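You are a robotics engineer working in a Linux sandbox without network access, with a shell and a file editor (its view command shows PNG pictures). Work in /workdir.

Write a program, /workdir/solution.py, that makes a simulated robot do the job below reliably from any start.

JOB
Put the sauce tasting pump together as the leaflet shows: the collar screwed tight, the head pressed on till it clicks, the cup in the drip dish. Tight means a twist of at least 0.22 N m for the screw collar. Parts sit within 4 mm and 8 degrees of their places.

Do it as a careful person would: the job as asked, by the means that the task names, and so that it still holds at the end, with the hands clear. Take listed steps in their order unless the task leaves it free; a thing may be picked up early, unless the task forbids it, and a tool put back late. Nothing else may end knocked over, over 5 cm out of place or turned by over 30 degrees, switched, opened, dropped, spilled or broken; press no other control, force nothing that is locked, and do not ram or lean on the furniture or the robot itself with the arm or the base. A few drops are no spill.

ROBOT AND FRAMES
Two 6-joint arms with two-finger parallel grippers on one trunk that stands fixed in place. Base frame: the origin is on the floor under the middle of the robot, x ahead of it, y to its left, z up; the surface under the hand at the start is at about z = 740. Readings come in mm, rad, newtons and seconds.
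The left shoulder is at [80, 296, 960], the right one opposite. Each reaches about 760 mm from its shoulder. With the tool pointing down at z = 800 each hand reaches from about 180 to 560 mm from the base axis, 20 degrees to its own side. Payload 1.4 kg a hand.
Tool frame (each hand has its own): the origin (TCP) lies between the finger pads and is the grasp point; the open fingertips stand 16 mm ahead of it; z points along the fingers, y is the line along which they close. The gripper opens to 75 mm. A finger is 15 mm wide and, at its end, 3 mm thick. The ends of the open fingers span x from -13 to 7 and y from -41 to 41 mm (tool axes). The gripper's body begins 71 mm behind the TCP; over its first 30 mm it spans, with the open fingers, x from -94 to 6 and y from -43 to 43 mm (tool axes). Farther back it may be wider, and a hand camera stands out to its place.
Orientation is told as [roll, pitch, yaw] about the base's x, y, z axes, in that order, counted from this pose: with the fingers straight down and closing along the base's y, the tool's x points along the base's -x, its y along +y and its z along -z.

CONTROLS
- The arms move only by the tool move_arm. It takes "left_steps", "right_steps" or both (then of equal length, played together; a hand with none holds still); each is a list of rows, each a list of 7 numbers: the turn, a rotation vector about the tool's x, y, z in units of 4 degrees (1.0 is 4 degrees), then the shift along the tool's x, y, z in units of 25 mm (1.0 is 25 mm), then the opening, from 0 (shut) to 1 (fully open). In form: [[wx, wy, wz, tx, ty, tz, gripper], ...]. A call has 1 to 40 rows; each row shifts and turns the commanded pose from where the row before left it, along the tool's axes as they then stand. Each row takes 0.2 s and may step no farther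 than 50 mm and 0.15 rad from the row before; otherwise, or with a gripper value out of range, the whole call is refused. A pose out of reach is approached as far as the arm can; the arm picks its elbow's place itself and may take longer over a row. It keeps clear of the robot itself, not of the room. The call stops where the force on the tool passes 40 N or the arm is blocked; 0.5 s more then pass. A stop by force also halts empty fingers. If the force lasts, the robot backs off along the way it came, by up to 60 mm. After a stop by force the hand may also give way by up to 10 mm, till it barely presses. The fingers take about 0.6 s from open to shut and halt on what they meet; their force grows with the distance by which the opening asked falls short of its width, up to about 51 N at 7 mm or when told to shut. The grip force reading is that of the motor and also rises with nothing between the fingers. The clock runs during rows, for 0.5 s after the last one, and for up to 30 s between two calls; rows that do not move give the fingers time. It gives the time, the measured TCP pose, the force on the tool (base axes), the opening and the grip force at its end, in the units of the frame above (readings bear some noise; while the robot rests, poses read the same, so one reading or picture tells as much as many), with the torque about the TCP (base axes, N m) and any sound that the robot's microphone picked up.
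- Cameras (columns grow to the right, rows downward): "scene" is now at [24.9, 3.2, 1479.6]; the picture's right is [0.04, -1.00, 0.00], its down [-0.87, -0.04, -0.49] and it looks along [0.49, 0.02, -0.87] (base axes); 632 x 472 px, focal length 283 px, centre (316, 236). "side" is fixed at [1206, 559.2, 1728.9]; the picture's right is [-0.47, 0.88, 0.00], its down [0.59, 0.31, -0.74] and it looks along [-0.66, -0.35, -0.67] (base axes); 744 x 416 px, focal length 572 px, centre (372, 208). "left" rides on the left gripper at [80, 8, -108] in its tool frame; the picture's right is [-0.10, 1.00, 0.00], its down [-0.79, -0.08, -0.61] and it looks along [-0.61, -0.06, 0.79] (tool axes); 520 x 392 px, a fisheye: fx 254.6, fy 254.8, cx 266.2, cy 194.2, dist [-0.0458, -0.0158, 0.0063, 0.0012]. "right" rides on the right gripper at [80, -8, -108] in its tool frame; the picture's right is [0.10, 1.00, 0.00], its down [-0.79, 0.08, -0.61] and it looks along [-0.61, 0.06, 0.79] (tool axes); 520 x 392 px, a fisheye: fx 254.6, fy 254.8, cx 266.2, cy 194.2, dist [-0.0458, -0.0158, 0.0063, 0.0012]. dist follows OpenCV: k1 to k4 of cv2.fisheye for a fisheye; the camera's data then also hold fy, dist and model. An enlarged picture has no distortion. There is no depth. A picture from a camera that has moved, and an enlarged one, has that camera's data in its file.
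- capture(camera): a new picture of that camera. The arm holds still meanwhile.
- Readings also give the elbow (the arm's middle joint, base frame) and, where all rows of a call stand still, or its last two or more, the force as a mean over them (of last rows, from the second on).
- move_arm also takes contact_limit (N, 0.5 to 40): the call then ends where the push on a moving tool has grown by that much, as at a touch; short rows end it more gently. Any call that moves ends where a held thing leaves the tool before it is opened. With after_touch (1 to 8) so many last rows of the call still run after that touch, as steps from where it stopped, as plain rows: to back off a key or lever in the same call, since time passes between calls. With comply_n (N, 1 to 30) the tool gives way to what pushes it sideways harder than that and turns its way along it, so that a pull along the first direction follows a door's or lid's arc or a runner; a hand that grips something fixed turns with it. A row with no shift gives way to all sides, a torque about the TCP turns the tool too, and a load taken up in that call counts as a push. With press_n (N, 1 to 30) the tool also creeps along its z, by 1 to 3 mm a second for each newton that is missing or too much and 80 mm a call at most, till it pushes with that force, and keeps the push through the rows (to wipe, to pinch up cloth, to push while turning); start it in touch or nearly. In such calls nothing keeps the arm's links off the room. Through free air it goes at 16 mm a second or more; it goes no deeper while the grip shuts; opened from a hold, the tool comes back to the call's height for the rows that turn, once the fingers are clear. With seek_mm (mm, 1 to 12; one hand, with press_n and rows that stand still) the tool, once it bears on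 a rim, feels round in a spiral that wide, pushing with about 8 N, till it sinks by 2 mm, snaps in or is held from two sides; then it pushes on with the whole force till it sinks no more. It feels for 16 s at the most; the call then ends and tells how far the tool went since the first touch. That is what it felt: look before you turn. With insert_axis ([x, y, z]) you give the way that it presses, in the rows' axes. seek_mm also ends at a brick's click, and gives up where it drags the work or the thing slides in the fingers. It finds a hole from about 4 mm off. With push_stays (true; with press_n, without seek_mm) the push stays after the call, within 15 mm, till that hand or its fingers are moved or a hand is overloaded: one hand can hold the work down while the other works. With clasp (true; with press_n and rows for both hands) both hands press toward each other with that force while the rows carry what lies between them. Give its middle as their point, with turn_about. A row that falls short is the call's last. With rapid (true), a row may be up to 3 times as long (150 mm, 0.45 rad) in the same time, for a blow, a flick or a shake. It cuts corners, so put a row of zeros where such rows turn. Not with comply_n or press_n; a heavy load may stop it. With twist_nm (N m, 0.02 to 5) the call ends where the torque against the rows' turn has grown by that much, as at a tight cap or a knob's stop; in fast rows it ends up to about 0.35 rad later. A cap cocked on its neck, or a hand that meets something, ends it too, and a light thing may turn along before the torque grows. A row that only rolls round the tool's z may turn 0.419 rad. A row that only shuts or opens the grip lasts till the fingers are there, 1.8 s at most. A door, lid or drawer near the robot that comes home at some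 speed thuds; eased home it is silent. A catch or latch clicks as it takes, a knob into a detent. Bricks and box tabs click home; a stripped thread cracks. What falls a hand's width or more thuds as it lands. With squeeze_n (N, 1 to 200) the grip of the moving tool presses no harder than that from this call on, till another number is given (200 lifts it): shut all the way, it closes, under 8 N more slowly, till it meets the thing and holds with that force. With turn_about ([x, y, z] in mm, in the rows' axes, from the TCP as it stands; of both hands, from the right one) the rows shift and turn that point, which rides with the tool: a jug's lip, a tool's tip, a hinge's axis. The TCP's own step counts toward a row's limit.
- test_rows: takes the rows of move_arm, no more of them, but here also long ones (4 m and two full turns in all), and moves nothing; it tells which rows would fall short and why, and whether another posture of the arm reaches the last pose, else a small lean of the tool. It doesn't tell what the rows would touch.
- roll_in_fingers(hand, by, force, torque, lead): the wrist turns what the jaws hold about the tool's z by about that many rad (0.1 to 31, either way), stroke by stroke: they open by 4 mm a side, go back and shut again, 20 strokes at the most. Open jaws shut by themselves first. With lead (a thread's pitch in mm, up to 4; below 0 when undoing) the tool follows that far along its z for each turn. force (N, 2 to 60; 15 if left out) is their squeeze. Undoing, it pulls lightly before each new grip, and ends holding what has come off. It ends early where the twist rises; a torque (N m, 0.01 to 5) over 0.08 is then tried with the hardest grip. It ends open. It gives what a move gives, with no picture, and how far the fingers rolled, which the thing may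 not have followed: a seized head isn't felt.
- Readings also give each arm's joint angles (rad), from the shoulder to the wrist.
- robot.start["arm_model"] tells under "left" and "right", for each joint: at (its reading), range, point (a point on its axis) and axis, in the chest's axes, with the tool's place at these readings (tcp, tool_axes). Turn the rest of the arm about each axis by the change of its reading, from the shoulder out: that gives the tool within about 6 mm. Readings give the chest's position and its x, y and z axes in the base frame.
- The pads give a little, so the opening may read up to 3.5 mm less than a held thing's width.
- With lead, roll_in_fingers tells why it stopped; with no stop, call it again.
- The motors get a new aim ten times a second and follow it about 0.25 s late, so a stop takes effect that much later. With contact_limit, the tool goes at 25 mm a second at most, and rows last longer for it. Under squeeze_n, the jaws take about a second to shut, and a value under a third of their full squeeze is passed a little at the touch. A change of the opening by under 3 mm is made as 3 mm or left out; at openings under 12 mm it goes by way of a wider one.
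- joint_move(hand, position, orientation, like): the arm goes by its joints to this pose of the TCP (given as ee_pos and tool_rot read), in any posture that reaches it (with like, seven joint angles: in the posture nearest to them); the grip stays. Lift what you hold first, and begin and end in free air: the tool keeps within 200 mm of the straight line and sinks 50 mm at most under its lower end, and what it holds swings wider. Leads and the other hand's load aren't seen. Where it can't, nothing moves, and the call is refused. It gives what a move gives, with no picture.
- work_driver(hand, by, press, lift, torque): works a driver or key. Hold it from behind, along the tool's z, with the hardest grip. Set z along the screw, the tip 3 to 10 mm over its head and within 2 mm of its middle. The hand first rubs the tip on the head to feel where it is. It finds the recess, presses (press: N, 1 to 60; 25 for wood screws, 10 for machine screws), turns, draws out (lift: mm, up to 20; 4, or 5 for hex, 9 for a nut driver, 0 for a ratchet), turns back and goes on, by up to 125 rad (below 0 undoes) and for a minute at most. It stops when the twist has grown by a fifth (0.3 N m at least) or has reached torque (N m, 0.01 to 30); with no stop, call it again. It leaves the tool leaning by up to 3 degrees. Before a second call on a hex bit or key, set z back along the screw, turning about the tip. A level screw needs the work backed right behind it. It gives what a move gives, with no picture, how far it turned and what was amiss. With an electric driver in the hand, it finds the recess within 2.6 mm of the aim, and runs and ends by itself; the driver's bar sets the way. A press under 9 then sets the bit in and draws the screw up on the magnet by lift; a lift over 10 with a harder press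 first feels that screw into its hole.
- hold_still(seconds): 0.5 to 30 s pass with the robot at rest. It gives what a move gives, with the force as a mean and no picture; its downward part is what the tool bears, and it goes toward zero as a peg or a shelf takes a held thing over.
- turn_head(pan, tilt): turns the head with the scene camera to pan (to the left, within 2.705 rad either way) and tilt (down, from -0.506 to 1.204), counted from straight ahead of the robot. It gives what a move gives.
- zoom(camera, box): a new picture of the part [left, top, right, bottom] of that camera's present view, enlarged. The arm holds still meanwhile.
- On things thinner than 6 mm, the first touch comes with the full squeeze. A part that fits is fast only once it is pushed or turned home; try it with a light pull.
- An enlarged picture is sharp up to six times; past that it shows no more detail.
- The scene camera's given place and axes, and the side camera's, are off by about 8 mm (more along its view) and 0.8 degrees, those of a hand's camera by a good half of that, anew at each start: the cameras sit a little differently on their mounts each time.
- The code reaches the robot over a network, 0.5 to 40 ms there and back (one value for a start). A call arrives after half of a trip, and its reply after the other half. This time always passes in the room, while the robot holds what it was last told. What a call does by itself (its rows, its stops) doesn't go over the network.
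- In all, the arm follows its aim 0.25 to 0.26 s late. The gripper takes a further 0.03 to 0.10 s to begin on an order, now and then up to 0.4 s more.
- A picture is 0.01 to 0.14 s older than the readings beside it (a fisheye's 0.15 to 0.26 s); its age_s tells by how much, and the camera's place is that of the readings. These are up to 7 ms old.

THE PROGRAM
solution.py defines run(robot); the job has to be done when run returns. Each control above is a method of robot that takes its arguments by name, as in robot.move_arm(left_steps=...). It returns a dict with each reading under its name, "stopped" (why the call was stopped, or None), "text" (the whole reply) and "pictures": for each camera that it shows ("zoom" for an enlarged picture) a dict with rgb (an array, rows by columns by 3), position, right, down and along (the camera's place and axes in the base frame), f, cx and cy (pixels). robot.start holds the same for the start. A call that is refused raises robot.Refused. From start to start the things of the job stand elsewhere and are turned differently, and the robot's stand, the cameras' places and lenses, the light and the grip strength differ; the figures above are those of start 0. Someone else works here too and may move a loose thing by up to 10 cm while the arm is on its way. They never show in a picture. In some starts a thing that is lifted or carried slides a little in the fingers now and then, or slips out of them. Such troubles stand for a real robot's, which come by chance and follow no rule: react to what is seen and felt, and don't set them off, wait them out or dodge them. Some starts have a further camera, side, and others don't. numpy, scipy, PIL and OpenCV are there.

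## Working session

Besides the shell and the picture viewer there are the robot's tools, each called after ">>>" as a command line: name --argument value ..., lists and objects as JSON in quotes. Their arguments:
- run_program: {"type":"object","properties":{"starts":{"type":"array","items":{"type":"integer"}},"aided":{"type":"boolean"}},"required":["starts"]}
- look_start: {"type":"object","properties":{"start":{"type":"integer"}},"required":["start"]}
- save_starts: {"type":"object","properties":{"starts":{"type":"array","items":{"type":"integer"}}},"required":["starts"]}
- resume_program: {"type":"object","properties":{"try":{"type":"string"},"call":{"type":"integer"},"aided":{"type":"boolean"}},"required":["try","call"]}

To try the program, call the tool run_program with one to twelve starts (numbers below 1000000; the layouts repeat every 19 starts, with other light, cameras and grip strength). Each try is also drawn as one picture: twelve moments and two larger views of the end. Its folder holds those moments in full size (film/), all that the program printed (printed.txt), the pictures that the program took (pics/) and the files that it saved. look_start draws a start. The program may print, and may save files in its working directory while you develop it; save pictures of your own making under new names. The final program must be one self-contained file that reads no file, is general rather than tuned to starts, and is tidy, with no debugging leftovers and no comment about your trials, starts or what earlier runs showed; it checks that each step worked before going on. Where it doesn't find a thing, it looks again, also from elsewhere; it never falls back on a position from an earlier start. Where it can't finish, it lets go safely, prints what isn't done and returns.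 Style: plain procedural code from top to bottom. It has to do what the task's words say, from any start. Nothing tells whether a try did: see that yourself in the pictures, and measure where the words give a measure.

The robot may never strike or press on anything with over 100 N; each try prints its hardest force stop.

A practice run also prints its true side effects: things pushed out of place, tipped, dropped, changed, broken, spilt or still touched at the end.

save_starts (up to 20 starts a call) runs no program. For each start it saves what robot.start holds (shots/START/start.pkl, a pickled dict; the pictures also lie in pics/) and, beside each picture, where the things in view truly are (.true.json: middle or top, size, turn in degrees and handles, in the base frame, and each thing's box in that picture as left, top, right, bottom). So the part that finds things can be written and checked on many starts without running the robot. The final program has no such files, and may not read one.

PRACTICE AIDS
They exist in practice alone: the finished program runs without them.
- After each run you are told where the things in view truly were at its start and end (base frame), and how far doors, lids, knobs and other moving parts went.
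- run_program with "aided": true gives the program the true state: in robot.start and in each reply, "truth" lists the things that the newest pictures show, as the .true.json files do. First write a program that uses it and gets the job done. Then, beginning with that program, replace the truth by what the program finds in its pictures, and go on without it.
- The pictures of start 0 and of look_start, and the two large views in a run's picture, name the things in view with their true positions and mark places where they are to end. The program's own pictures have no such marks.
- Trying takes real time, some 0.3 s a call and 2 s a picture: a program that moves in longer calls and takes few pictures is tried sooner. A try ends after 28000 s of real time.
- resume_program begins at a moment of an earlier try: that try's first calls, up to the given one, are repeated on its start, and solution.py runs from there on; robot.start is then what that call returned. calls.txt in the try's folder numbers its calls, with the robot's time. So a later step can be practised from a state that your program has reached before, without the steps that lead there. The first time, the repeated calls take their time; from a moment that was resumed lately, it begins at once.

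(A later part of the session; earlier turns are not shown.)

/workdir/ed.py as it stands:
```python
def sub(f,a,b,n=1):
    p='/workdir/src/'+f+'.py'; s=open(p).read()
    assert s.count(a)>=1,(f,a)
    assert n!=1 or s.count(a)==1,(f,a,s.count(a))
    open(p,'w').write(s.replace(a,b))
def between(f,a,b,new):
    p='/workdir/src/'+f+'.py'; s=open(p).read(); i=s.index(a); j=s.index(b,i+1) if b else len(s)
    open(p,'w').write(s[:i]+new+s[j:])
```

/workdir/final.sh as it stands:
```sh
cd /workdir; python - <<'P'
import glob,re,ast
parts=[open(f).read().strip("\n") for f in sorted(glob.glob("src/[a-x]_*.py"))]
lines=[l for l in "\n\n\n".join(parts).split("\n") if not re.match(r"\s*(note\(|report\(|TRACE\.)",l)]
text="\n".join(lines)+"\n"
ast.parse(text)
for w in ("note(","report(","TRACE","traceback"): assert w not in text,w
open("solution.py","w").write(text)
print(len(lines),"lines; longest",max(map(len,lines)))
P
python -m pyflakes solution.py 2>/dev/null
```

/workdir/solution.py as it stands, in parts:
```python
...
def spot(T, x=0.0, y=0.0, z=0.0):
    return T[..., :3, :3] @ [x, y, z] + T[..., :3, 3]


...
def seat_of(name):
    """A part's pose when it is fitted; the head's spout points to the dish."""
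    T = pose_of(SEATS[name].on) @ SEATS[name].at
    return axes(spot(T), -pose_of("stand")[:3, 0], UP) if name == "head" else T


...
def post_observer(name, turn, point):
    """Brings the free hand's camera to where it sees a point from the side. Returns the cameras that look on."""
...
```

```bash
cd /workdir; sed -n 1,420p src/i_hand.py; ls -la bak
```

```text
# ---------------------------------------------------------------- taking and setting down

def slip_allowance(name):
    """How a held part may have slid in the fingers since it was seen."""
    root = lever(spot(state.known[name]) - [0, 0, 8]) * [1 * DEG, 4 * DEG, 2 * DEG, 2, 0.5, 2]
    return root @ root.T


def follow_slide(view, name):
    """Tries how a held part may have slid and swung in the fingers, and adopts what fits the view clearly better."""
    tool = apparent(view, state.held[name])
    turn = np.kron(np.eye(2), tool[:3, :3])
    cov = 2 * turn @ slip_allowance(name) @ turn.T + spread(0.3, 0.3, 0.3, 0.3)
    slips = [shift(*(slide * way + 8 * UP)) @ spin("y", swing * DEG) @ shift(z=-8) for slide in range(0, 29, 7)
             for way in (UP, -tool[2, :3] * [1, 0, 1]) for swing in (0, -12, 12, -24, 24, -36, 36)]
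    fits = [sight(view, name, tool @ slip @ state.known[name], cov) for slip in slips[7:]]
    best = max(fits, key=lambda fit: fit.quality * min(fit.share + 0.7, 1))
    note("slide", best.quality, fits[0].quality, motion_between(state.known[name], inv(tool) @ best.T) / ([DEG] * 3 + [1] * 3))
    if best.quality > max(fits[0].quality, good_fit(name)) + 0.1:
        state.known[name] = inv(tool) @ best.T
        loosen(name, 3 * slip_allowance(name))
    return recognise(view, name, slip_allowance(name))


def still_held(name):
    """Whether a part is seen or felt between the fingers."""
    hand = state.held[name]
    if state.width[hand] < min(state.hold.least - 1, 4):
        return False
    view = photograph(hand, middle_of(name), size_of(name) + 22)
    if recognise(view, name, slip_allowance(name), strict=0.1) or follow_slide(view, name):
        return True
    command("hold_still", seconds=2)
    return state.width[hand] > 4


def close_on(name, plan):
    """Closes the fingers on a part by the planned grasp, looking at it on the way down."""
    hand, state.hold = plan.hand, plan.hold
    set_fingers(hand, plan.hold.opening)
    travel(OTHER[hand], PARKED)
    travel(hand, solve_joints(hand, shift(z=LIFT) @ pose_of(name) @ plan.grasp))
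    look_about(hand, middle_of(name), name)
    for height in (LIFT, 35, 14):
        reach(hand, shift(z=height) @ pose_of(name) @ plan.grasp, 1.0)
        view = photograph(hand, middle_of(name), size_of(name) + 10 + height / 3)
        lenience = 0.06 * (height < LIFT) + 0.02 * np.clip(state.tries - 2, 0, 5)
        if recognise(view, name, nudge_allowance(name, height / 20), strict=-lenience) is False:
            if not over_seat(name):
                point = middle_of(name)
                state.mistaken.append((name, state.rest.get(name)))
                forget(name)
                locate(name, [photograph(hand, point, 130)])
            raise Trouble(f"the {name} is not where it was")
        if pick_costs(name, hand, plan.hold, (pose_of(name) @ plan.grasp)[None], obstacles()) > 2 * HOPELESS:
            raise Trouble(f"the fingers have no room at the {name}")
    reach(hand, shift(z=12) @ pose_of(name) @ plan.grasp)
    if name == "ball":
        lower(hand, shift(z=3) @ pose_of(name) @ plan.grasp)
        set_fingers(hand, 16)
    missing = lower(hand, pose_of(name) @ plan.grasp)
    note("take: missing", missing, "lag", lag(hand)[3:])
    if missing > 4 + (name == "ball"):
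        raise Trouble(f"the fingers do not get down to the {name}")
    if -lag(hand)[5] > 5:
        shove(hand, -0.6 * lag(hand))
    elif missing < -1.5:
        reach(hand, pose_of(name) @ plan.grasp, 1.0)
    recognise(photograph(hand, middle_of(name), size_of(name) + 10), name)
    set_fingers(hand, 0, plan.hold.squeeze)
    note("width", state.width[hand], "force", state.reply[hand + "_grip_force"])
    if not plan.hold.least < state.width[hand] < plan.hold.width + 3:
        raise Trouble(f"the fingers missed the {name}")
    held = inv(tool_now(hand)) @ pose_of(name)
    note("grasp off", motion_between(EYE, held @ plan.grasp) / ([DEG] * 3 + [1] * 3))
    state.held[name] = hand
    state.fallen.discard(name)
    assume(name, shift(y=-spot(held @ plan.grasp)[1]) @ held, np.zeros((6, 6)))
    loosen(name, slip_allowance(name) + spread(1.5, 1.5, 0.3, 0.3, [0, 0, 8] - spot(held)))


def over_seat(name):
    return name in state.known and norm((middle_of(name) - spot(seat_of(name), *MIDDLES[name]))[:2]) < 25


def stack_match(views, height):
    """How well the views bear out that the jar and what is in it are raised by this height."""
    known, total = state.known, 0
    state.known = {**known, **{name: shift(z=height) @ known[name] for name in state.fitted}}
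    for view in views:
        place_blockers(view)
        for name, weight, pivot in (("piston", 0.5, 0), ("jar", 1, 100), ("barrel", 1, 100)):
            total += weight * sight(view, name, apparent(view, name), spread(1, 1, 1.5, 1.5, pivot * UP)).quality
            del view.blockers[name]
    state.known = known
    return total


def tug_collar():
    """Lifts the held collar a little. If the jar comes along, the thread has caught, and both are set down again."""
    hand, start = state.held["collar"], tool_now(state.held["collar"])
    neck = spot(seat_of("collar"), z=10)
    cameras = post_observer("collar", inv(seat_of("collar")) @ pose_of("collar"), neck)
    rise(hand, TUG)
    views, height = [photograph(camera, neck, 70) for camera in cameras], tool_now(hand)[2, 3] - start[2, 3]
    state.caught = stack_match(views, height) > stack_match(views, 0)
    note("tug", height, stack_match(views, height), stack_match(views, 0))
    if state.caught:
        lower(hand, shift(z=-3) @ start)
        let_go("collar")
        for name in state.fitted:
            loosen(name, nudge_allowance(name, 1.5))
        raise Trouble("the collar has caught its thread")
    travel(OTHER[hand], PARKED)


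def lift_clear(name):
    """Lifts a held part clear of the table, or of its seat."""
    if name == "collar" and over_seat(name) and pose_of(name)[2, 3] < seat_of(name)[2, 3] + 7:
        tug_collar()
    to_hover = seat_of(name)[2, 3] + SEATS[name].fall + SEATS[name].entry + HOVER - pose_of(name)[2, 3]
    rise(state.held[name], max(to_hover if over_seat(name) else TABLE + LIFT + 20 - middle_of(name)[2], 5))


def loosen_grip(hand):
    set_fingers(hand, max(state.width[hand] + RELEASE, state.hold.width + RELEASE - 1, 14))


def let_go(name):
    hand, T = state.held[name], pose_of(name)
    relax(hand)
    loosen_grip(hand)
    forget(name)
    assume(name, T, spread(2, 2, 2, 2, T[:3, :3] @ MIDDLES[name]))
    withdraw(hand, 50)


def easiest_goal(name, goals, entry):
    """The one of these poses to which the hand can bring its part most easily as it holds it now."""
    hand = state.held[name]
    costs = seating_costs(name, hand, state.hold, goals @ inv(state.known[name]), entry, obstacles())
    note("goal cost", costs.min())
    if costs.min() > HOPELESS:
        raise NoWay(f"the {name} lies badly in the fingers")
    return goals[costs.argmin()]


def hover(name, goals, entry):
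    """Brings a held part over the easiest of these poses and sees how it lies in the fingers. Returns that pose."""
    hand, goal = state.held[name], easiest_goal(name, goals, entry)
    q = solve_joints(hand, shift(z=entry + HOVER + np.array([24, 12, 0])) @ goal @ inv(state.known[name]))
    easy = (joint_slack(hand, q) > 0.03) & (clearance(hand, q, hand_balls(state.width[hand]), obstacles(), PARKED) > 12)
    travel(OTHER[hand], PARKED)
    travel(hand, q[np.argmax([*easy[:2], True])])
    if not still_held(name):
        raise Trouble(f"the {name} slipped away")
    return easiest_goal(name, goal[None], entry)


def set_down(name, places):
    """Puts a held part on the table at one of these places."""
    hand, goal = state.held[name], hover(name, places, 15)
    reach(hand, shift(z=15) @ goal @ inv(state.known[name]))
    lower(hand, shift(z=-4) @ goal @ inv(state.known[name]))
    let_go(name)
    state.finder[name] = "scene"
    if not recognise(photograph(hand, middle_of(name), size_of(name) + 25), name, nudge_allowance(name, 4)):
        forget(name)


def rake_out(name, plan):
    """Pushes a part away from the edge that it lies against, with the shut fingertips."""
    hand = plan.hand
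    set_fingers(hand, 0)
    travel(OTHER[hand], PARKED)
    travel(hand, solve_joints(hand, shift(z=LIFT) @ pose_of(name) @ plan.grasp))
    look_about(hand, middle_of(name), name)
    for height in (LIFT, 35, 14):
        reach(hand, shift(z=height) @ pose_of(name) @ plan.grasp, 1.0)
        recognise(photograph(hand, middle_of(name), size_of(name) + 10 + height / 3), name, nudge_allowance(name, 1))
    reach(hand, shift(z=8) @ pose_of(name) @ plan.grasp)
    lower(hand, shift(z=-3) @ pose_of(name) @ plan.grasp, 2, 4)
    shove(hand, np.r_[0, 0, 0, RAKE * plan.way] - 0.5 * lag(hand), 3)
    relax(hand)
    withdraw(hand, 50)
    check_table(name)


def fetch(name):
    """Gets a part into a hand that can fit it, by way of another place on the table if need be."""
    for _ in range(4):
        if over_seat(name) and not maybe_askew(name):
            park()
        else:
            check_table(name)
        plan, direct = plan_carry(name)
        note("plan", plan.hand, direct, plan.cost, plan.hold.width, np.degrees(np.arccos(-(pose_of(name) @ plan.grasp)[2, 2])))
        state.failed.append((name, plan.hand, pose_of(name) @ plan.grasp))
        close_on(name, plan)
        lift_clear(name)
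        if not still_held(name):
            raise Trouble(f"the {name} slipped away")
        if direct:
            return
        set_down(name, turned_copies(name, plan.goal))
    raise Trouble(f"the {name} cannot be turned to suit its seat")


# ---------------------------------------------------------------- fitting

def find_again(view, name, allowance):
    return recognise(view, name, allowance) or recognise(view, name, 16 * allowance, strict=0.05)


def watch(name, cameras, point):
    """Measures by sight how a held part stands to the things that it goes onto.

    If the second camera does not bear out what the first makes of the part, they try it the other way round.
    """
    views = [photograph(camera, point, 70) for camera in cameras]
    marks, seen = LANDMARKS.get(name, [SEATS[name].on]), set()
    for view in views:
        for mark in marks:
            look = find_again if mark == marks[0] and mark not in seen else recognise
            if look(view, mark, None if mark in seen else nudge_allowance(mark, 0.5)):
                seen.add(mark)
    known, doubt, outcomes = state.known, state.doubt, []
    for first, second in (views, views[::-1]):
        state.known, state.doubt = dict(known), doubt.copy()
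        found = find_again(first, name, slip_allowance(name))
        confirmed = recognise(second, name) if found else find_again(second, name, slip_allowance(name))
        outcomes.append((bool(found) + bool(confirmed), state.known, state.doubt))
        if not found or confirmed is not False:
            break
    sightings, state.known, state.doubt = max(outcomes, key=lambda outcome: outcome[0])
    return sightings and seen


def tool_over_seat(name, turn, height):
    """The tool's pose that holds a part so high over its place of release; the collar starts over the piston's stem."""
    T = shift(z=SEATS[name].fall + height) @ seat_of(name) @ turn
    if name == "collar" and height > 20:
        T[:2, 3] = spot(pose_of("piston"), z=66)[:2]
    return T @ inv(state.known[name])


def post_observer(name, turn, point):
    """Brings the free hand's camera to where it sees a point from the side. Returns the cameras that look on."""
    hand = state.held[name]
    own = unit((point - spot(camera_now(hand))) * [1, 1, 0])
    directions = carry(spin("z", np.radians([55, 90, 125, -55, -90, -125])), [own - 0.5 * UP])[:, 0]
    coming = [solve_joints(hand, tool_over_seat(name, turn, height))
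              for height in (SEATS[name].entry / 2, -STROKE * (name == "head"))]
    with suppress(NoWay):
        look_from(OTHER[hand], point, directions, 170, 20, coming)
        return hand, OTHER[hand]
    return hand, "scene"


def press_head():
    """Pushes the head straight down till it clicks; the soft arm pushes the harder the farther its aim is ahead."""
    hand = state.held["head"]
    set_fingers(hand, 0, 199)
    start = tool_now(hand)
    while not state.clicked and -lag(hand)[5] < 120 and state.reply[hand + "_contact_force"][2] < 36:
        motion, trail = 0.9 * way_to(hand, shift(z=tool_now(hand)[2, 3] - start[2, 3]) @ start), lag(hand)
        shove(hand, motion + 5 * (trail / -trail[5] if -trail[5] > 14 else np.r_[0, 0, 0, -UP]))
    note("press", lag(hand)[3:], state.reply[hand + "_contact_force"], state.clicked)
    for _ in range(8):
        if norm(lag(hand)[3:]) > 5:
            shove(hand, -0.6 * lag(hand))
    if not state.clicked:
        raise Trouble("the head does not click")


def line_up(name, turn, cameras, point, heights):
    """Holds a part at these heights in turn till both cameras see it right over its seat."""
    hand = state.held[name]
    for k, height in enumerate(heights):
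        reach(hand, tool_over_seat(name, turn, height), 0.5)
        if not watch(name, cameras, point):
            raise Trouble(f"the {name} cannot be lined up with the {SEATS[name].on}")
        off = motion_between(pose_of(name), tool_over_seat(name, turn, height) @ state.known[name])
        note("off", off / ([DEG] * 3 + [1] * 3))
        if k and norm(off[3:5]) < 0.7 and norm(off[:3]) < 2 * DEG:
            break
    reach(hand, tool_over_seat(name, turn, heights[-1] - 1), 0.4)


def fit_part(name):
    """Brings a held part over its seat, lines it up by sight, lowers it till it bears and lets go."""
    hand, place = state.held[name], SEATS[name]
    if name == "collar":
        assume("piston", seat_of("piston"), spread(2, 2, 1, 1.5))
    turn = inv(shift(z=place.fall) @ seat_of(name)) @ hover(name, release_poses(name), place.entry)
    mouth = spot(seat_of(name)) + (place.fall + place.entry) * UP
    cameras = post_observer(name, turn, mouth + 10 * UP)
    line_up(name, turn, cameras, mouth + 10 * UP, place.entry + np.array([HOVER, 7, 5, 5, 5]))
    if name == "collar":
        if lower(hand, tool_over_seat(name, turn, 21)) > 1:
            raise Trouble("the collar does not pass over the piston's stem")
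        cameras = post_observer(name, turn, spot(seat_of(name), z=15))
        line_up(name, turn, cameras, spot(seat_of(name), z=15), (14, 11, 11))
    if name == "cup":
        line_up(name, turn, cameras, mouth, (3, 3, 3))
    lower(hand, tool_over_seat(name, turn, -place.sink))
    note("fit: lag", lag(hand)[3:])
    watch(name, cameras, mouth if place.fall or name == "head" else mouth - 0.3 * place.entry * UP)
    off = motion_between(shift(z=place.fall) @ seat_of(name) @ turn, pose_of(name))
    note("fit: off", off / ([DEG] * 3 + [1] * 3))
    if off[5] > {"head": 12.5, "ball": 6, "spring": 10}.get(name, place.slack + 1) or norm(off[3:5]) > 7:
        raise Trouble(f"the {name} is stuck short of its seat")
    if name == "head":
        press_head()
    let_go(name)


def inspect(name, *others):
    """Looks at a fitted part and at what it sits on from two sides, or down the barrel. Returns whether it is there."""
    base, sightings, sunk = "collar" if name == "head" else SEATS[name].on, 0, SEATS[name].fall > 0
    loosen(base, nudge_allowance(base, 3 if sunk else 0.7))
    for attempt, hand in enumerate([*SIDE] * 2):
        point = spot(pose_of(base), z=105) if sunk or name == "barrel" else middle_of(name)
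        direction = (0, 0, -1) if sunk else (0.7 - 0.25 * attempt * (attempt > 1), -0.7 * SIDE[hand], -0.7)
        with suppress(NoWay):
            if sunk:
                travel(OTHER[hand], PARKED)
            look_from(hand, point, [direction], 150 if sunk else 190)
            view = photograph(hand, point, 35 if sunk else 60 if name == "barrel" else 85)
            recognise(view, base)
            if sunk:
                assume(name, seat_of(name), spread(2, 30, 1.2, 1.5))
                sightings += bool(recognise(view, name, strict=0.3 if name == "ball" else 0.08))
            else:
                seen = recognise(view, name) or recognise(view, name, spread(5, 5, 4, 8))
                sightings += bool(seen and (name == "cup" or colour_share(view, name, apparent(view, name)) > 0.35))
            for other in others:
                recognise(view, other)
        if sightings == 2 - sunk:
            break
    return sightings > 0


def is_seated(name):
    """Whether a part is seen to sit right; the head is on once it has clicked, the collar once it has caught."""
    if name in state.held or not over_seat(name):
        return False
    if name == "head" and state.clicked:
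        return True
    if not inspect(name):
        forget(name)
        return False
    if name == "collar" and state.caught:
        return True
    off, place = inv(seat_of(name)) @ pose_of(name), SEATS[name]
    note("in seat", motion_between(EYE, off) / ([DEG] * 3 + [1] * 3))
    lenience = 1 + max(state.tries - 3, 0) / 8
    return (name != "head" and abs(spot(off, *MIDDLES[name])[2] - MIDDLES[name][2]) < place.slack
            and norm(spot(off)[:2]) < (2.5 * lenience if name == "collar" else 7)
            and off[2, 2] > np.cos(place.lean * (lenience if name == "collar" else 1)))


def straight_pose(name):
    """Where a fitted part would stand in the very middle of its seat, the head upright with its spout to the dish."""
    T = pose_of(name)
    if name == "head":
        return axes(np.r_[spot(pose_of("collar"))[:2], T[2, 3]], -pose_of("stand")[:3, 0], UP)
    height = 100 if name == "barrel" else 0
    return shift(*(spot(seat_of(name), z=height) - spot(T, z=height))[:2]) @ T


def straighten(name):
    """Slides the barrel or the cup to the middle of its seat, or sets the head straight. Returns whether it had to."""
    limit = {"barrel": 1.2, "cup": 2.6, "head": 2.0}[name]
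    for attempt in range(4):
        loosen(name, nudge_allowance(name, 2) + spread(2 * (name == "head"), 0, 0, 0))
        if not inspect(name):
            assume(name, seat_of(name), spread(3, 3, 3, 2))
            raise Trouble(f"the {name} is no longer in its place")
        goal = straight_pose(name)
        off = motion_between(pose_of(name), goal)
        note("misplaced", name, off / ([DEG] * 3 + [1] * 3))
        if max(norm(off[3:]), norm(off[:3]) / (2 * DEG)) < limit * (1 + 0.25 * attempt):
            return attempt > 0
        plan = best_carry(name, picks(name, pose_of(name)), goal[None], 0)
        if not plan:
            raise Trouble(f"no hand can set the {name} straight")
        plan.grasp = shift(z=2.5 * (name == "barrel")) @ plan.grasp
        close_on(name, plan)
        for lift in (2, -1):
            recognise(photograph(plan.hand, middle_of(name), size_of(name) + 22), name, strict=0.1)
            reach(plan.hand, shift(z=lift * (name != "head")) @ straight_pose(name) @ inv(state.known[name]), 0.4)
        let_go(name)
    raise Trouble(f"the {name} does not stay straight")
total 160
drwxr-xr-x 13 agent agent   4096 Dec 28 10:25 .
drwxr-xr-x 11 agent agent   4096 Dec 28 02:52 ..
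drwxr-xr-x  2 agent agent   4096 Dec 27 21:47 033
drwxr-xr-x  2 agent agent   4096 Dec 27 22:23 037
drwxr-xr-x  2 agent agent   4096 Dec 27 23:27 038
drwxr-xr-x  2 agent agent   4096 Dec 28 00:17 039
drwxr-xr-x  2 agent agent   4096 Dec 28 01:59 041
drwxr-xr-x  2 agent agent   4096 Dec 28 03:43 042
drwxr-xr-x  2 agent agent   4096 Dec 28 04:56 043
drwxr-xr-x  2 agent agent   4096 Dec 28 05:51 044
drwxr-xr-x  2 agent agent   4096 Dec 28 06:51 045
drwxr-xr-x  2 agent agent   4096 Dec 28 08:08 046
drwxr-xr-x  2 agent agent   4096 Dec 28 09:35 047
-rw-r--r--  1 agent agent 110266 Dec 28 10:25 final_048.py
```

```bash
cd /workdir; python - <<'P'
from ed import *
sub('i_hand','''        cameras = post_observer(name, turn, spot(seat_of(name), z=15))
''','')
P
sh final.sh; diff bak/final_048.py solution.py; mkdir -p bak/049; cp src/*.py bak/049/; cp solution.py bak/final_049.py; python -c "import solution"
```

```text
2313 lines; longest 120
1454c1454
< HOVER, LIFT, RELEASE, STROKE, RAKE = 16.0, 70.0, 9.0, 25.0, 24.0
---
> HOVER, LIFT, RELEASE, STROKE, RAKE, TUG = 16.0, 70.0, 9.0, 25.0, 24.0, 22.0
1738a1739,1768
> def stack_match(views, height):
>     """How well the views bear out that the jar and what is in it are raised by this height."""
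>     known, total = state.known, 0
>     state.known = {**known, **{name: shift(z=height) @ known[name] for name in state.fitted}}
>     for view in views:
>         place_blockers(view)
>         for name, weight, pivot in (("piston", 0.5, 0), ("jar", 1, 100), ("barrel", 1, 100)):
>             total += weight * sight(view, name, apparent(view, name), spread(1, 1, 1.5, 1.5, pivot * UP)).quality
>             del view.blockers[name]
>     state.known = known
>     return total
> 
> 
> def tug_collar():
>     """Lifts the held collar a little. If the jar comes along, the thread has caught, and both are set down again."""
>     hand, start = state.held["collar"], tool_now(state.held["collar"])
>     neck = spot(seat_of("collar"), z=10)
>     cameras = post_observer("collar", inv(seat_of("collar")) @ pose_of("collar"), neck)
>     rise(hand, TUG)
>     views, height = [photograph(camera, neck, 70) for camera in cameras], tool_now(hand)[2, 3] - start[2, 3]
>     state.caught = stack_match(views, height) > stack_match(views, 0)
>     if state.caught:
>         lower(hand, shift(z=-3) @ start)
>         let_go("collar")
>         for name in state.fitted:
>             loosen(name, nudge_allowance(name, 1.5))
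>         raise Trouble("the collar has caught its thread")
>     travel(OTHER[hand], PARKED)
> 
> 
1740a1771,1772
>     if name == "collar" and over_seat(name) and pose_of(name)[2, 3] < seat_of(name)[2, 3] + 7:
>         tug_collar()
1958c1990
<     """Whether a part is seen to sit right; the head is on once it has clicked."""
---
>     """Whether a part is seen to sit right; the head is on once it has clicked, the collar once it has caught."""
1965a1998,1999
>     if name == "collar" and state.caught:
>         return True
2239c2273,2274
<     state.held, state.finder, state.fitted, state.failed, state.clicked, state.tries = {}, {}, [], [], False, 0
---
>     state.held, state.finder, state.fitted, state.failed, state.tries = {}, {}, [], [], 0
>     state.clicked = state.caught = False
```

>>> run_program --starts '[300,301,302,303,304,305,306,307,308,309,310,311]'

```text
start 300: the program ran to its end; ended at 1793 s after 1722 calls; force stops 0; side effects: none; picture: runs/069_start300/film.png
truly, at the start (base frame, mm): square pump jar middle [457.0, -152.0, 792.0], turned -81.0 degrees; pump barrel middle [347.0, 357.0, 761.0], turned -37.0 degrees; valve ball middle [272.0, 319.0, 754.0], turned -84.0 degrees; pump spring middle [321.0, 235.0, 766.0], turned 171.0 degrees; pump piston middle [274.0, -101.0, 773.0], turned 161.0 degrees; drip dish middle [335.0, -335.0, 748.0], turned 9.0 degrees; tasting cup middle [303.0, -197.0, 758.0], turned 7.0 degrees; screw collar middle [329.0, -130.0, 754.0], turned -176.0 degrees; pump head middle [350.0, 165.0, 764.0], turned 94.0 degrees; drying board middle [330.0, 259.0, 767.0], turned -88.0 degrees; pump stand middle [408.0, 0.0, 760.0], turned -90.0 degrees; pump leaflet middle [601.0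, 277.0, 873.0], turned -89.0 degrees
truly, at the end (base frame, mm): square pump jar middle [439.0, -1.0, 802.0], turned -90.0 degrees; pump barrel middle [440.0, -1.0, 813.0], turned 119.0 degrees; valve ball middle [440.0, -1.0, 815.0], turned -94.0 degrees; pump spring middle [440.0, -2.0, 832.0], turned 89.0 degrees; pump piston middle [439.0, -1.0, 883.0], turned 166.0 degrees; drip dish middle [369.0, 0.0, 758.0], turned 90.0 degrees; tasting cup middle [369.0, 1.0, 772.0], turned -98.0 degrees; screw collar middle [439.0, -1.0, 858.0], turned 125.0 degrees; pump head middle [411.0, -1.0, 920.0], turned -91.0 degrees; drying board middle [329.0, 266.0, 767.0], turned -90.0 degrees; pump leaflet middle [601.0, 277.0, 873.0], turned -89.0 degrees

start 301: the program ran to its end; ended at 2514 s after 2190 calls; force stops 0; side effects: none; picture: runs/069_start301/film.png
truly, at the start (base frame, mm): square pump jar middle [341.0, -101.0, 792.0], turned -49.0 degrees; pump barrel middle [366.0, 272.0, 756.0], turned 104.0 degrees; valve ball middle [443.0, 394.0, 754.0], turned 171.0 degrees; pump spring middle [368.0, 368.0, 758.0], turned 99.0 degrees; pump piston middle [365.0, 210.0, 748.0], turned 88.0 degrees; drip dish middle [542.0, -277.0, 748.0], turned -15.0 degrees; tasting cup middle [403.0, -249.0, 758.0], turned 8.0 degrees; screw collar middle [499.0, -183.0, 754.0], turned 22.0 degrees; pump head middle [557.0, 373.0, 764.0], turned 16.0 degrees; drying board middle [496.0, 288.0, 767.0], turned -83.0 degrees; pump leaflet middle [720.0, 246.0, 873.0], turned -90.0 degrees; pump stand middle [508.0, 0.0, 760.0], turned -90.0 degrees
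truly, at the end (base frame, mm): square pump jar middle [541.0, -1.0, 802.0], turned -90.0 degrees; pump barrel middle [541.0, -1.0, 813.0], turned 110.0 degrees; valve ball middle [541.0, -1.0, 815.0], turned 7.0 degrees; pump spring middle [541.0, -1.0, 832.0], turned -12.0 degrees; pump piston middle [540.0, -1.0, 884.0], turned 15.0 degrees; drip dish middle [468.0, 0.0, 758.0], turned -89.0 degrees; tasting cup middle [469.0, -1.0, 772.0], turned 118.0 degrees; screw collar middle [541.0, -1.0, 858.0], turned 26.0 degrees; pump head middle [511.0, 0.0, 920.0], turned -90.0 degrees; drying board middle [496.0, 288.0, 767.0], turned -83.0 degrees

start 302: the program ran to its end; ended at 1654 s after 1583 calls; force stops 0; side effects: none; picture: runs/069_start302/film.png
truly, at the start (base frame, mm): square pump jar middle [330.0, -150.0, 792.0], turned 25.0 degrees; pump barrel middle [277.0, 470.0, 753.0], turned -84.0 degrees; pump spring middle [255.0, 174.0, 758.0], turned -118.0 degrees; pump piston middle [263.0, 89.0, 773.0], turned -158.0 degrees; drip dish middle [249.0, -12.0, 748.0], turned 43.0 degrees; tasting cup middle [476.0, -274.0, 758.0], turned 71.0 degrees; screw collar middle [561.0, -195.0, 754.0], turned -118.0 degrees; pump head middle [394.0, 204.0, 762.0], turned 32.0 degrees; pump stand middle [408.0, 50.0, 760.0], turned -90.0 degrees; drying board middle [381.0, 310.0, 767.0], turned -88.0 degrees; pump leaflet middle [614.0, 290.0, 873.0], turned -90.0 degrees
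truly, at the end (base frame, mm): square pump jar middle [440.0, 50.0, 802.0], turned 89.0 degrees; pump barrel middle [441.0, 50.0, 813.0], turned 156.0 degrees; pump spring middle [441.0, 48.0, 832.0], turned 12.0 degrees; pump piston middle [440.0, 49.0, 883.0], turned 142.0 degrees; drip dish middle [368.0, 50.0, 758.0], turned -90.0 degrees; tasting cup middle [370.0, 51.0, 772.0], turned 115.0 degrees; screw collar middle [440.0, 50.0, 858.0], turned -114.0 degrees; pump head middle [411.0, 49.0, 920.0], turned -90.0 degrees; drying board middle [381.0, 310.0, 767.0], turned -88.0 degrees; pump leaflet middle [614.0, 290.0, 873.0], turned -90.0 degrees

start 303: the program ran to its end; ended at 1631 s after 1512 calls; force stops 0; side effects: none; picture: runs/069_start303/film.png
truly, at the start (base frame, mm): square pump jar middle [407.0, -136.0, 792.0], turned 163.0 degrees; pump barrel middle [342.0, 504.0, 753.0], turned 46.0 degrees; valve ball middle [474.0, 386.0, 746.0], turned 180.0 degrees; pump spring middle [326.0, 186.0, 758.0], turned -97.0 degrees; pump piston middle [406.0, 271.0, 781.0], turned -44.0 degrees; drip dish middle [597.0, -138.0, 748.0], turned -172.0 degrees; tasting cup middle [282.0, -71.0, 758.0], turned -96.0 degrees; screw collar middle [469.0, -249.0, 754.0], turned -18.0 degrees; pump head middle [249.0, 81.0, 756.0], turned 40.0 degrees; drying board middle [384.0, 342.0, 767.0], turned -87.0 degrees; pump stand middle [408.0, 50.0, 760.0], turned -90.0 degrees; pump leaflet middle [599.0, 189.0, 873.0], turned -90.0 degrees
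truly, at the end (base frame, mm): square pump jar middle [441.0, 50.0, 802.0], turned 180.0 degrees; pump barrel middle [441.0, 50.0, 813.0], turned 20.0 degrees; valve ball middle [441.0, 50.0, 815.0], turned -8.0 degrees; pump spring middle [441.0, 50.0, 832.0], turned -144.0 degrees; pump piston middle [440.0, 50.0, 884.0], turned 12.0 degrees; drip dish middle [369.0, 50.0, 758.0], turned -90.0 degrees; tasting cup middle [368.0, 52.0, 772.0], turned 99.0 degrees; screw collar middle [441.0, 50.0, 858.0], turned 76.0 degrees; pump head middle [410.0, 50.0, 920.0], turned -90.0 degrees; drying board middle [384.0, 343.0, 767.0], turned -87.0 degrees; pump leaflet middle [599.0, 189.0, 873.0], turned -90.0 degrees

start 304: the program ran to its end; ended at 1756 s after 1715 calls; force stops 0; side effects: none; picture: runs/069_start304/film.png
truly, at the start (base frame, mm): square pump jar middle [346.0, -279.0, 792.0], turned 164.0 degrees; pump barrel middle [432.0, 206.0, 761.0], turned 148.0 degrees; valve ball middle [296.0, 395.0, 746.0], turned 151.0 degrees; pump spring middle [536.0, 251.0, 758.0], turned 106.0 degrees; pump piston middle [346.0, 345.0, 781.0], turned -146.0 degrees; drip dish middle [320.0, 47.0, 748.0], turned 77.0 degrees; tasting cup middle [528.0, -211.0, 758.0], turned -43.0 degrees; screw collar middle [654.0, -68.0, 754.0], turned -55.0 degrees; pump head middle [322.0, 196.0, 762.0], turned -109.0 degrees; drying board middle [420.0, 295.0, 767.0], turned -90.0 degrees; pump stand middle [458.0, 50.0, 760.0], turned -90.0 degrees; pump leaflet middle [668.0, 262.0, 873.0], turned -91.0 degrees
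truly, at the end (base frame, mm): square pump jar middle [491.0, 49.0, 802.0], turned 90.0 degrees; pump barrel middle [491.0, 49.0, 813.0], turned 83.0 degrees; valve ball middle [491.0, 49.0, 815.0], turned -164.0 degrees; pump spring middle [492.0, 50.0, 832.0], turned 105.0 degrees; pump piston middle [492.0, 49.0, 883.0], turned 153.0 degrees; drip dish middle [418.0, 50.0, 758.0], turned 90.0 degrees; tasting cup middle [417.0, 51.0, 772.0], turned -101.0 degrees; screw collar middle [491.0, 49.0, 858.0], turned -65.0 degrees; pump head middle [463.0, 49.0, 920.0], turned -90.0 degrees; drying board middle [420.0, 295.0, 767.0], turned -90.0 degrees; pump leaflet middle [668.0, 262.0, 873.0], turned -91.0 degrees

start 305: the program ran to its end; ended at 1956 s after 1906 calls; force stops 0; side effects: none; picture: runs/069_start305/film.png
truly, at the start (base frame, mm): square pump jar middle [462.0, -265.0, 792.0], turned 147.0 degrees; pump barrel middle [315.0, 197.0, 761.0], turned 48.0 degrees; valve ball middle [229.0, 81.0, 754.0], turned -109.0 degrees; pump spring middle [449.0, 135.0, 758.0], turned 19.0 degrees; pump piston middle [468.0, 27.0, 773.0], turned -121.0 degrees; drip dish middle [309.0, -334.0, 748.0], turned -25.0 degrees; tasting cup middle [542.0, -381.0, 758.0], turned 57.0 degrees; screw collar middle [570.0, -296.0, 754.0], turned 153.0 degrees; pump head middle [439.0, 338.0, 756.0], turned -174.0 degrees; drying board middle [311.0, 136.0, 767.0], turned -87.0 degrees; pump stand middle [408.0, -100.0, 760.0], turned -90.0 degrees; pump leaflet middle [614.0, 140.0, 873.0], turned -90.0 degrees
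truly, at the end (base frame, mm): square pump jar middle [441.0, -99.0, 802.0], turned 180.0 degrees; pump barrel middle [440.0, -100.0, 813.0], turned 71.0 degrees; valve ball middle [440.0, -100.0, 815.0], turned 59.0 degrees; pump spring middle [441.0, -101.0, 832.0], turned -31.0 degrees; pump piston middle [441.0, -100.0, 883.0], turned -127.0 degrees; drip dish middle [369.0, -101.0, 758.0], turned 90.0 degrees; tasting cup middle [369.0, -101.0, 772.0], turned 101.0 degrees; screw collar middle [441.0, -99.0, 858.0], turned 165.0 degrees; pump head middle [412.0, -100.0, 920.0], turned -90.0 degrees

start 306: the program ran to its end; ended at 1585 s after 1523 calls; force stops 0; side effects: none; picture: runs/069_start306/film.png
truly, at the start (base frame, mm): square pump jar middle [520.0, -61.0, 792.0], turned -114.0 degrees; pump barrel middle [410.0, 337.0, 753.0], turned -166.0 degrees; valve ball middle [249.0, 118.0, 746.0], turned -176.0 degrees; pump spring middle [209.0, 487.0, 758.0], turned -11.0 degrees; pump piston middle [244.0, -49.0, 773.0], turned 104.0 degrees; drip dish middle [233.0, -149.0, 748.0], turned 48.0 degrees; tasting cup middle [458.0, -203.0, 758.0], turned 176.0 degrees; screw collar middle [218.0, -265.0, 754.0], turned 87.0 degrees; pump head middle [401.0, 166.0, 756.0], turned 92.0 degrees; pump stand middle [358.0, 50.0, 760.0], turned -90.0 degrees; drying board middle [250.0, 277.0, 767.0], turned -98.0 degrees; pump leaflet middle [564.0, 290.0, 873.0], turned -90.0 degrees
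truly, at the end (base frame, mm): square pump jar middle [390.0, 50.0, 802.0], turned 179.0 degrees; pump barrel middle [390.0, 51.0, 813.0], turned -149.0 degrees; valve ball middle [390.0, 51.0, 815.0], turned -154.0 degrees; pump spring middle [390.0, 51.0, 832.0], turned -12.0 degrees; pump piston middle [391.0, 50.0, 883.0], turned -136.0 degrees; drip dish middle [319.0, 50.0, 758.0], turned 90.0 degrees; tasting cup middle [321.0, 51.0, 772.0], turned 162.0 degrees; screw collar middle [390.0, 50.0, 858.0], turned -28.0 degrees; pump head middle [362.0, 50.0, 920.0], turned -90.0 degrees; pump leaflet middle [564.0, 290.0, 873.0], turned -90.0 degrees; drying board middle [250.0, 277.0, 767.0], turned -98.0 degrees

start 307: the program ran to its end; ended at 1726 s after 1639 calls; force stops 0; side effects: none; picture: runs/069_start307/film.png
truly, at the start (base frame, mm): square pump jar middle [296.0, -77.0, 792.0], turned -36.0 degrees; pump barrel middle [411.0, 504.0, 753.0], turned -155.0 degrees; valve ball middle [226.0, 472.0, 746.0], turned 168.0 degrees; pump spring middle [314.0, 353.0, 766.0], turned -106.0 degrees; pump piston middle [311.0, 410.0, 781.0], turned 123.0 degrees; drip dish middle [272.0, -262.0, 748.0], turned 41.0 degrees; tasting cup middle [467.0, -91.0, 758.0], turned 171.0 degrees; screw collar middle [186.0, -115.0, 754.0], turned -21.0 degrees; pump head middle [407.0, 215.0, 756.0], turned -92.0 degrees; drying board middle [320.0, 345.0, 767.0], turned -90.0 degrees; pump stand middle [358.0, 100.0, 760.0], turned -90.0 degrees; pump leaflet middle [564.0, 340.0, 873.0], turned -90.0 degrees
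truly, at the end (base frame, mm): square pump jar middle [391.0, 99.0, 802.0], turned 0.0 degrees; pump barrel middle [390.0, 100.0, 813.0], turned 33.0 degrees; valve ball middle [390.0, 100.0, 815.0], turned 80.0 degrees; pump spring middle [392.0, 99.0, 832.0], turned -158.0 degrees; pump piston middle [390.0, 99.0, 884.0], turned -29.0 degrees; drip dish middle [318.0, 100.0, 758.0], turned 90.0 degrees; tasting cup middle [318.0, 100.0, 772.0], turned 121.0 degrees; screw collar middle [391.0, 99.0, 858.0], turned 134.0 degrees; pump head middle [360.0, 100.0, 920.0], turned -90.0 degrees; drying board middle [320.0, 345.0, 767.0], turned -90.0 degrees; pump leaflet middle [564.0, 340.0, 873.0], turned -90.0 degrees

start 308: the program ran to its end; ended at 1971 s after 1919 calls; force stops 0; side effects: none; picture: runs/069_start308/film.png
truly, at the start (base frame, mm): square pump jar middle [392.0, -282.0, 792.0], turned -96.0 degrees; pump barrel middle [456.0, 363.0, 753.0], turned -52.0 degrees; valve ball middle [312.0, 212.0, 754.0], turned -180.0 degrees; pump spring middle [299.0, -50.0, 758.0], turned -125.0 degrees; pump piston middle [351.0, 282.0, 773.0], turned -75.0 degrees; drip dish middle [533.0, -527.0, 748.0], turned -105.0 degrees; tasting cup middle [392.0, -476.0, 758.0], turned 7.0 degrees; screw collar middle [304.0, -111.0, 754.0], turned -90.0 degrees; pump head middle [343.0, 96.0, 764.0], turned 63.0 degrees; drying board middle [385.0, 123.0, 767.0], turned -91.0 degrees; pump stand middle [458.0, -100.0, 760.0], turned -90.0 degrees; pump leaflet middle [662.0, 113.0, 873.0], turned -91.0 degrees
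truly, at the end (base frame, mm): square pump jar middle [491.0, -99.0, 802.0], turned -90.0 degrees; pump barrel middle [491.0, -99.0, 813.0], turned -173.0 degrees; valve ball middle [491.0, -99.0, 815.0], turned -170.0 degrees; pump spring middle [492.0, -99.0, 832.0], turned -177.0 degrees; pump piston middle [491.0, -99.0, 883.0], turned -92.0 degrees; drip dish middle [418.0, -100.0, 758.0], turned -90.0 degrees; tasting cup middle [416.0, -100.0, 772.0], turned 89.0 degrees; screw collar middle [491.0, -99.0, 858.0], turned 157.0 degrees; pump head middle [462.0, -98.0, 920.0], turned -91.0 degrees

start 309: the program ran to its end; ended at 1612 s after 1534 calls; force stops 0; side effects: none; picture: runs/069_start309/film.png
truly, at the start (base frame, mm): square pump jar middle [504.0, -321.0, 792.0], turned -172.0 degrees; pump barrel middle [204.0, -10.0, 753.0], turned 5.0 degrees; valve ball middle [364.0, 215.0, 754.0], turned -62.0 degrees; pump spring middle [227.0, 211.0, 758.0], turned 143.0 degrees; pump piston middle [346.0, 344.0, 773.0], turned -109.0 degrees; drip dish middle [195.0, -384.0, 748.0], turned 134.0 degrees; tasting cup middle [467.0, -440.0, 758.0], turned 178.0 degrees; screw collar middle [268.0, -234.0, 754.0], turned 171.0 degrees; pump head middle [383.0, 92.0, 764.0], turned -67.0 degrees; pump stand middle [358.0, -100.0, 760.0], turned -90.0 degrees; drying board middle [356.0, 143.0, 767.0], turned -91.0 degrees; pump leaflet middle [567.0, 144.0, 873.0], turned -92.0 degrees
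truly, at the end (base frame, mm): square pump jar middle [391.0, -99.0, 802.0], turned 180.0 degrees; pump barrel middle [391.0, -98.0, 813.0], turned 111.0 degrees; valve ball middle [391.0, -98.0, 815.0], turned -121.0 degrees; pump spring middle [392.0, -99.0, 832.0], turned 25.0 degrees; pump piston middle [390.0, -99.0, 884.0], turned 133.0 degrees; drip dish middle [318.0, -101.0, 758.0], turned -90.0 degrees; tasting cup middle [319.0, -101.0, 772.0], turned -153.0 degrees; screw collar middle [391.0, -99.0, 858.0], turned 101.0 degrees; pump head middle [360.0, -99.0, 919.0], turned -89.0 degrees; drying board middle [356.0, 143.0, 767.0], turned -91.0 degrees

start 310: the program ran to its end; ended at 1574 s after 1489 calls; force stops 0; side effects: none; picture: runs/069_start310/film.png
truly, at the start (base frame, mm): square pump jar middle [512.0, -207.0, 792.0], turned -15.0 degrees; pump barrel middle [291.0, 120.0, 761.0], turned -95.0 degrees; valve ball middle [237.0, 65.0, 746.0], turned -50.0 degrees; pump spring middle [486.0, 113.0, 758.0], turned 91.0 degrees; pump piston middle [464.0, 58.0, 773.0], turned -92.0 degrees; drip dish middle [438.0, -391.0, 748.0], turned -38.0 degrees; tasting cup middle [408.0, -230.0, 758.0], turned 15.0 degrees; screw collar middle [305.0, -270.0, 754.0], turned 129.0 degrees; pump head middle [362.0, 299.0, 762.0], turned -139.0 degrees; drying board middle [370.0, 195.0, 767.0], turned -90.0 degrees; pump stand middle [408.0, -50.0, 760.0], turned -90.0 degrees; pump leaflet middle [613.0, 171.0, 873.0], turned -91.0 degrees
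truly, at the end (base frame, mm): square pump jar middle [441.0, -50.0, 802.0], turned 0.0 degrees; pump barrel middle [441.0, -50.0, 813.0], turned 169.0 degrees; valve ball middle [441.0, -50.0, 815.0], turned -71.0 degrees; pump spring middle [441.0, -49.0, 832.0], turned 75.0 degrees; pump piston middle [440.0, -50.0, 884.0], turned -64.0 degrees; drip dish middle [369.0, -49.0, 758.0], turned -90.0 degrees; tasting cup middle [367.0, -49.0, 772.0], turned 2.0 degrees; screw collar middle [441.0, -50.0, 858.0], turned 135.0 degrees; pump head middle [409.0, -49.0, 919.0], turned -91.0 degrees; drying board middle [370.0, 195.0, 767.0], turned -90.0 degrees; pump leaflet middle [613.0, 171.0, 873.0], turned -91.0 degrees

start 311: the program ran to its end; ended at 1522 s after 1443 calls; force stops 0; side effects: none; picture: runs/069_start311/film.png
truly, at the start (base frame, mm): square pump jar middle [295.0, -86.0, 792.0], turned 113.0 degrees; pump barrel middle [432.0, 223.0, 761.0], turned 104.0 degrees; valve ball middle [240.0, 76.0, 746.0], turned -46.0 degrees; pump spring middle [258.0, 134.0, 758.0], turned -17.0 degrees; pump piston middle [404.0, 317.0, 781.0], turned -92.0 degrees; drip dish middle [387.0, -211.0, 748.0], turned 68.0 degrees; tasting cup middle [554.0, -213.0, 758.0], turned 137.0 degrees; screw collar middle [560.0, -62.0, 754.0], turned 166.0 degrees; pump head middle [318.0, 493.0, 756.0], turned -143.0 degrees; drying board middle [389.0, 269.0, 767.0], turned -82.0 degrees; pump stand middle [408.0, 50.0, 760.0], turned -90.0 degrees; pump leaflet middle [614.0, 290.0, 873.0], turned -90.0 degrees
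truly, at the end (base frame, mm): square pump jar middle [441.0, 49.0, 802.0], turned 180.0 degrees; pump barrel middle [441.0, 49.0, 813.0], turned 149.0 degrees; valve ball middle [441.0, 49.0, 815.0], turned -51.0 degrees; pump spring middle [441.0, 50.0, 832.0], turned 11.0 degrees; pump piston middle [441.0, 49.0, 883.0], turned 136.0 degrees; drip dish middle [368.0, 50.0, 758.0], turned 90.0 degrees; tasting cup middle [369.0, 51.0, 772.0], turned 160.0 degrees; screw collar middle [441.0, 49.0, 858.0], turned 155.0 degrees; pump head middle [412.0, 49.0, 920.0], turned -90.0 degrees; drying board middle [389.0, 269.0, 767.0], turned -82.0 degrees; pump leaflet middle [614.0, 290.0, 873.0], turned -90.0 degrees
```

```bash
cd /workdir; for s in 300 301 302 303 304 305 306 307 308 309 310 311; do echo "== $s"; cat runs/069_start$s/printed.txt | cut -c1-220; grep -i -c "thud" runs/069_start$s/calls.txt; done; ls runs/069_start302; head -5 runs/069_start302/calls.txt | cut -c1-300
```

```text
== 300
0
== 301
0
== 302
0
== 303
0
== 304
0
== 305
0
== 306
0
== 307
0
== 308
0
== 309
0
== 310
0
== 311
0
calls.txt
film
film.png
pics
printed.txt
solution.py
1 3.2 s move_arm
2 6.4 s move_arm
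3 7.5 s turn_head
4 7.5 s capture
5 7.5 s zoom
```

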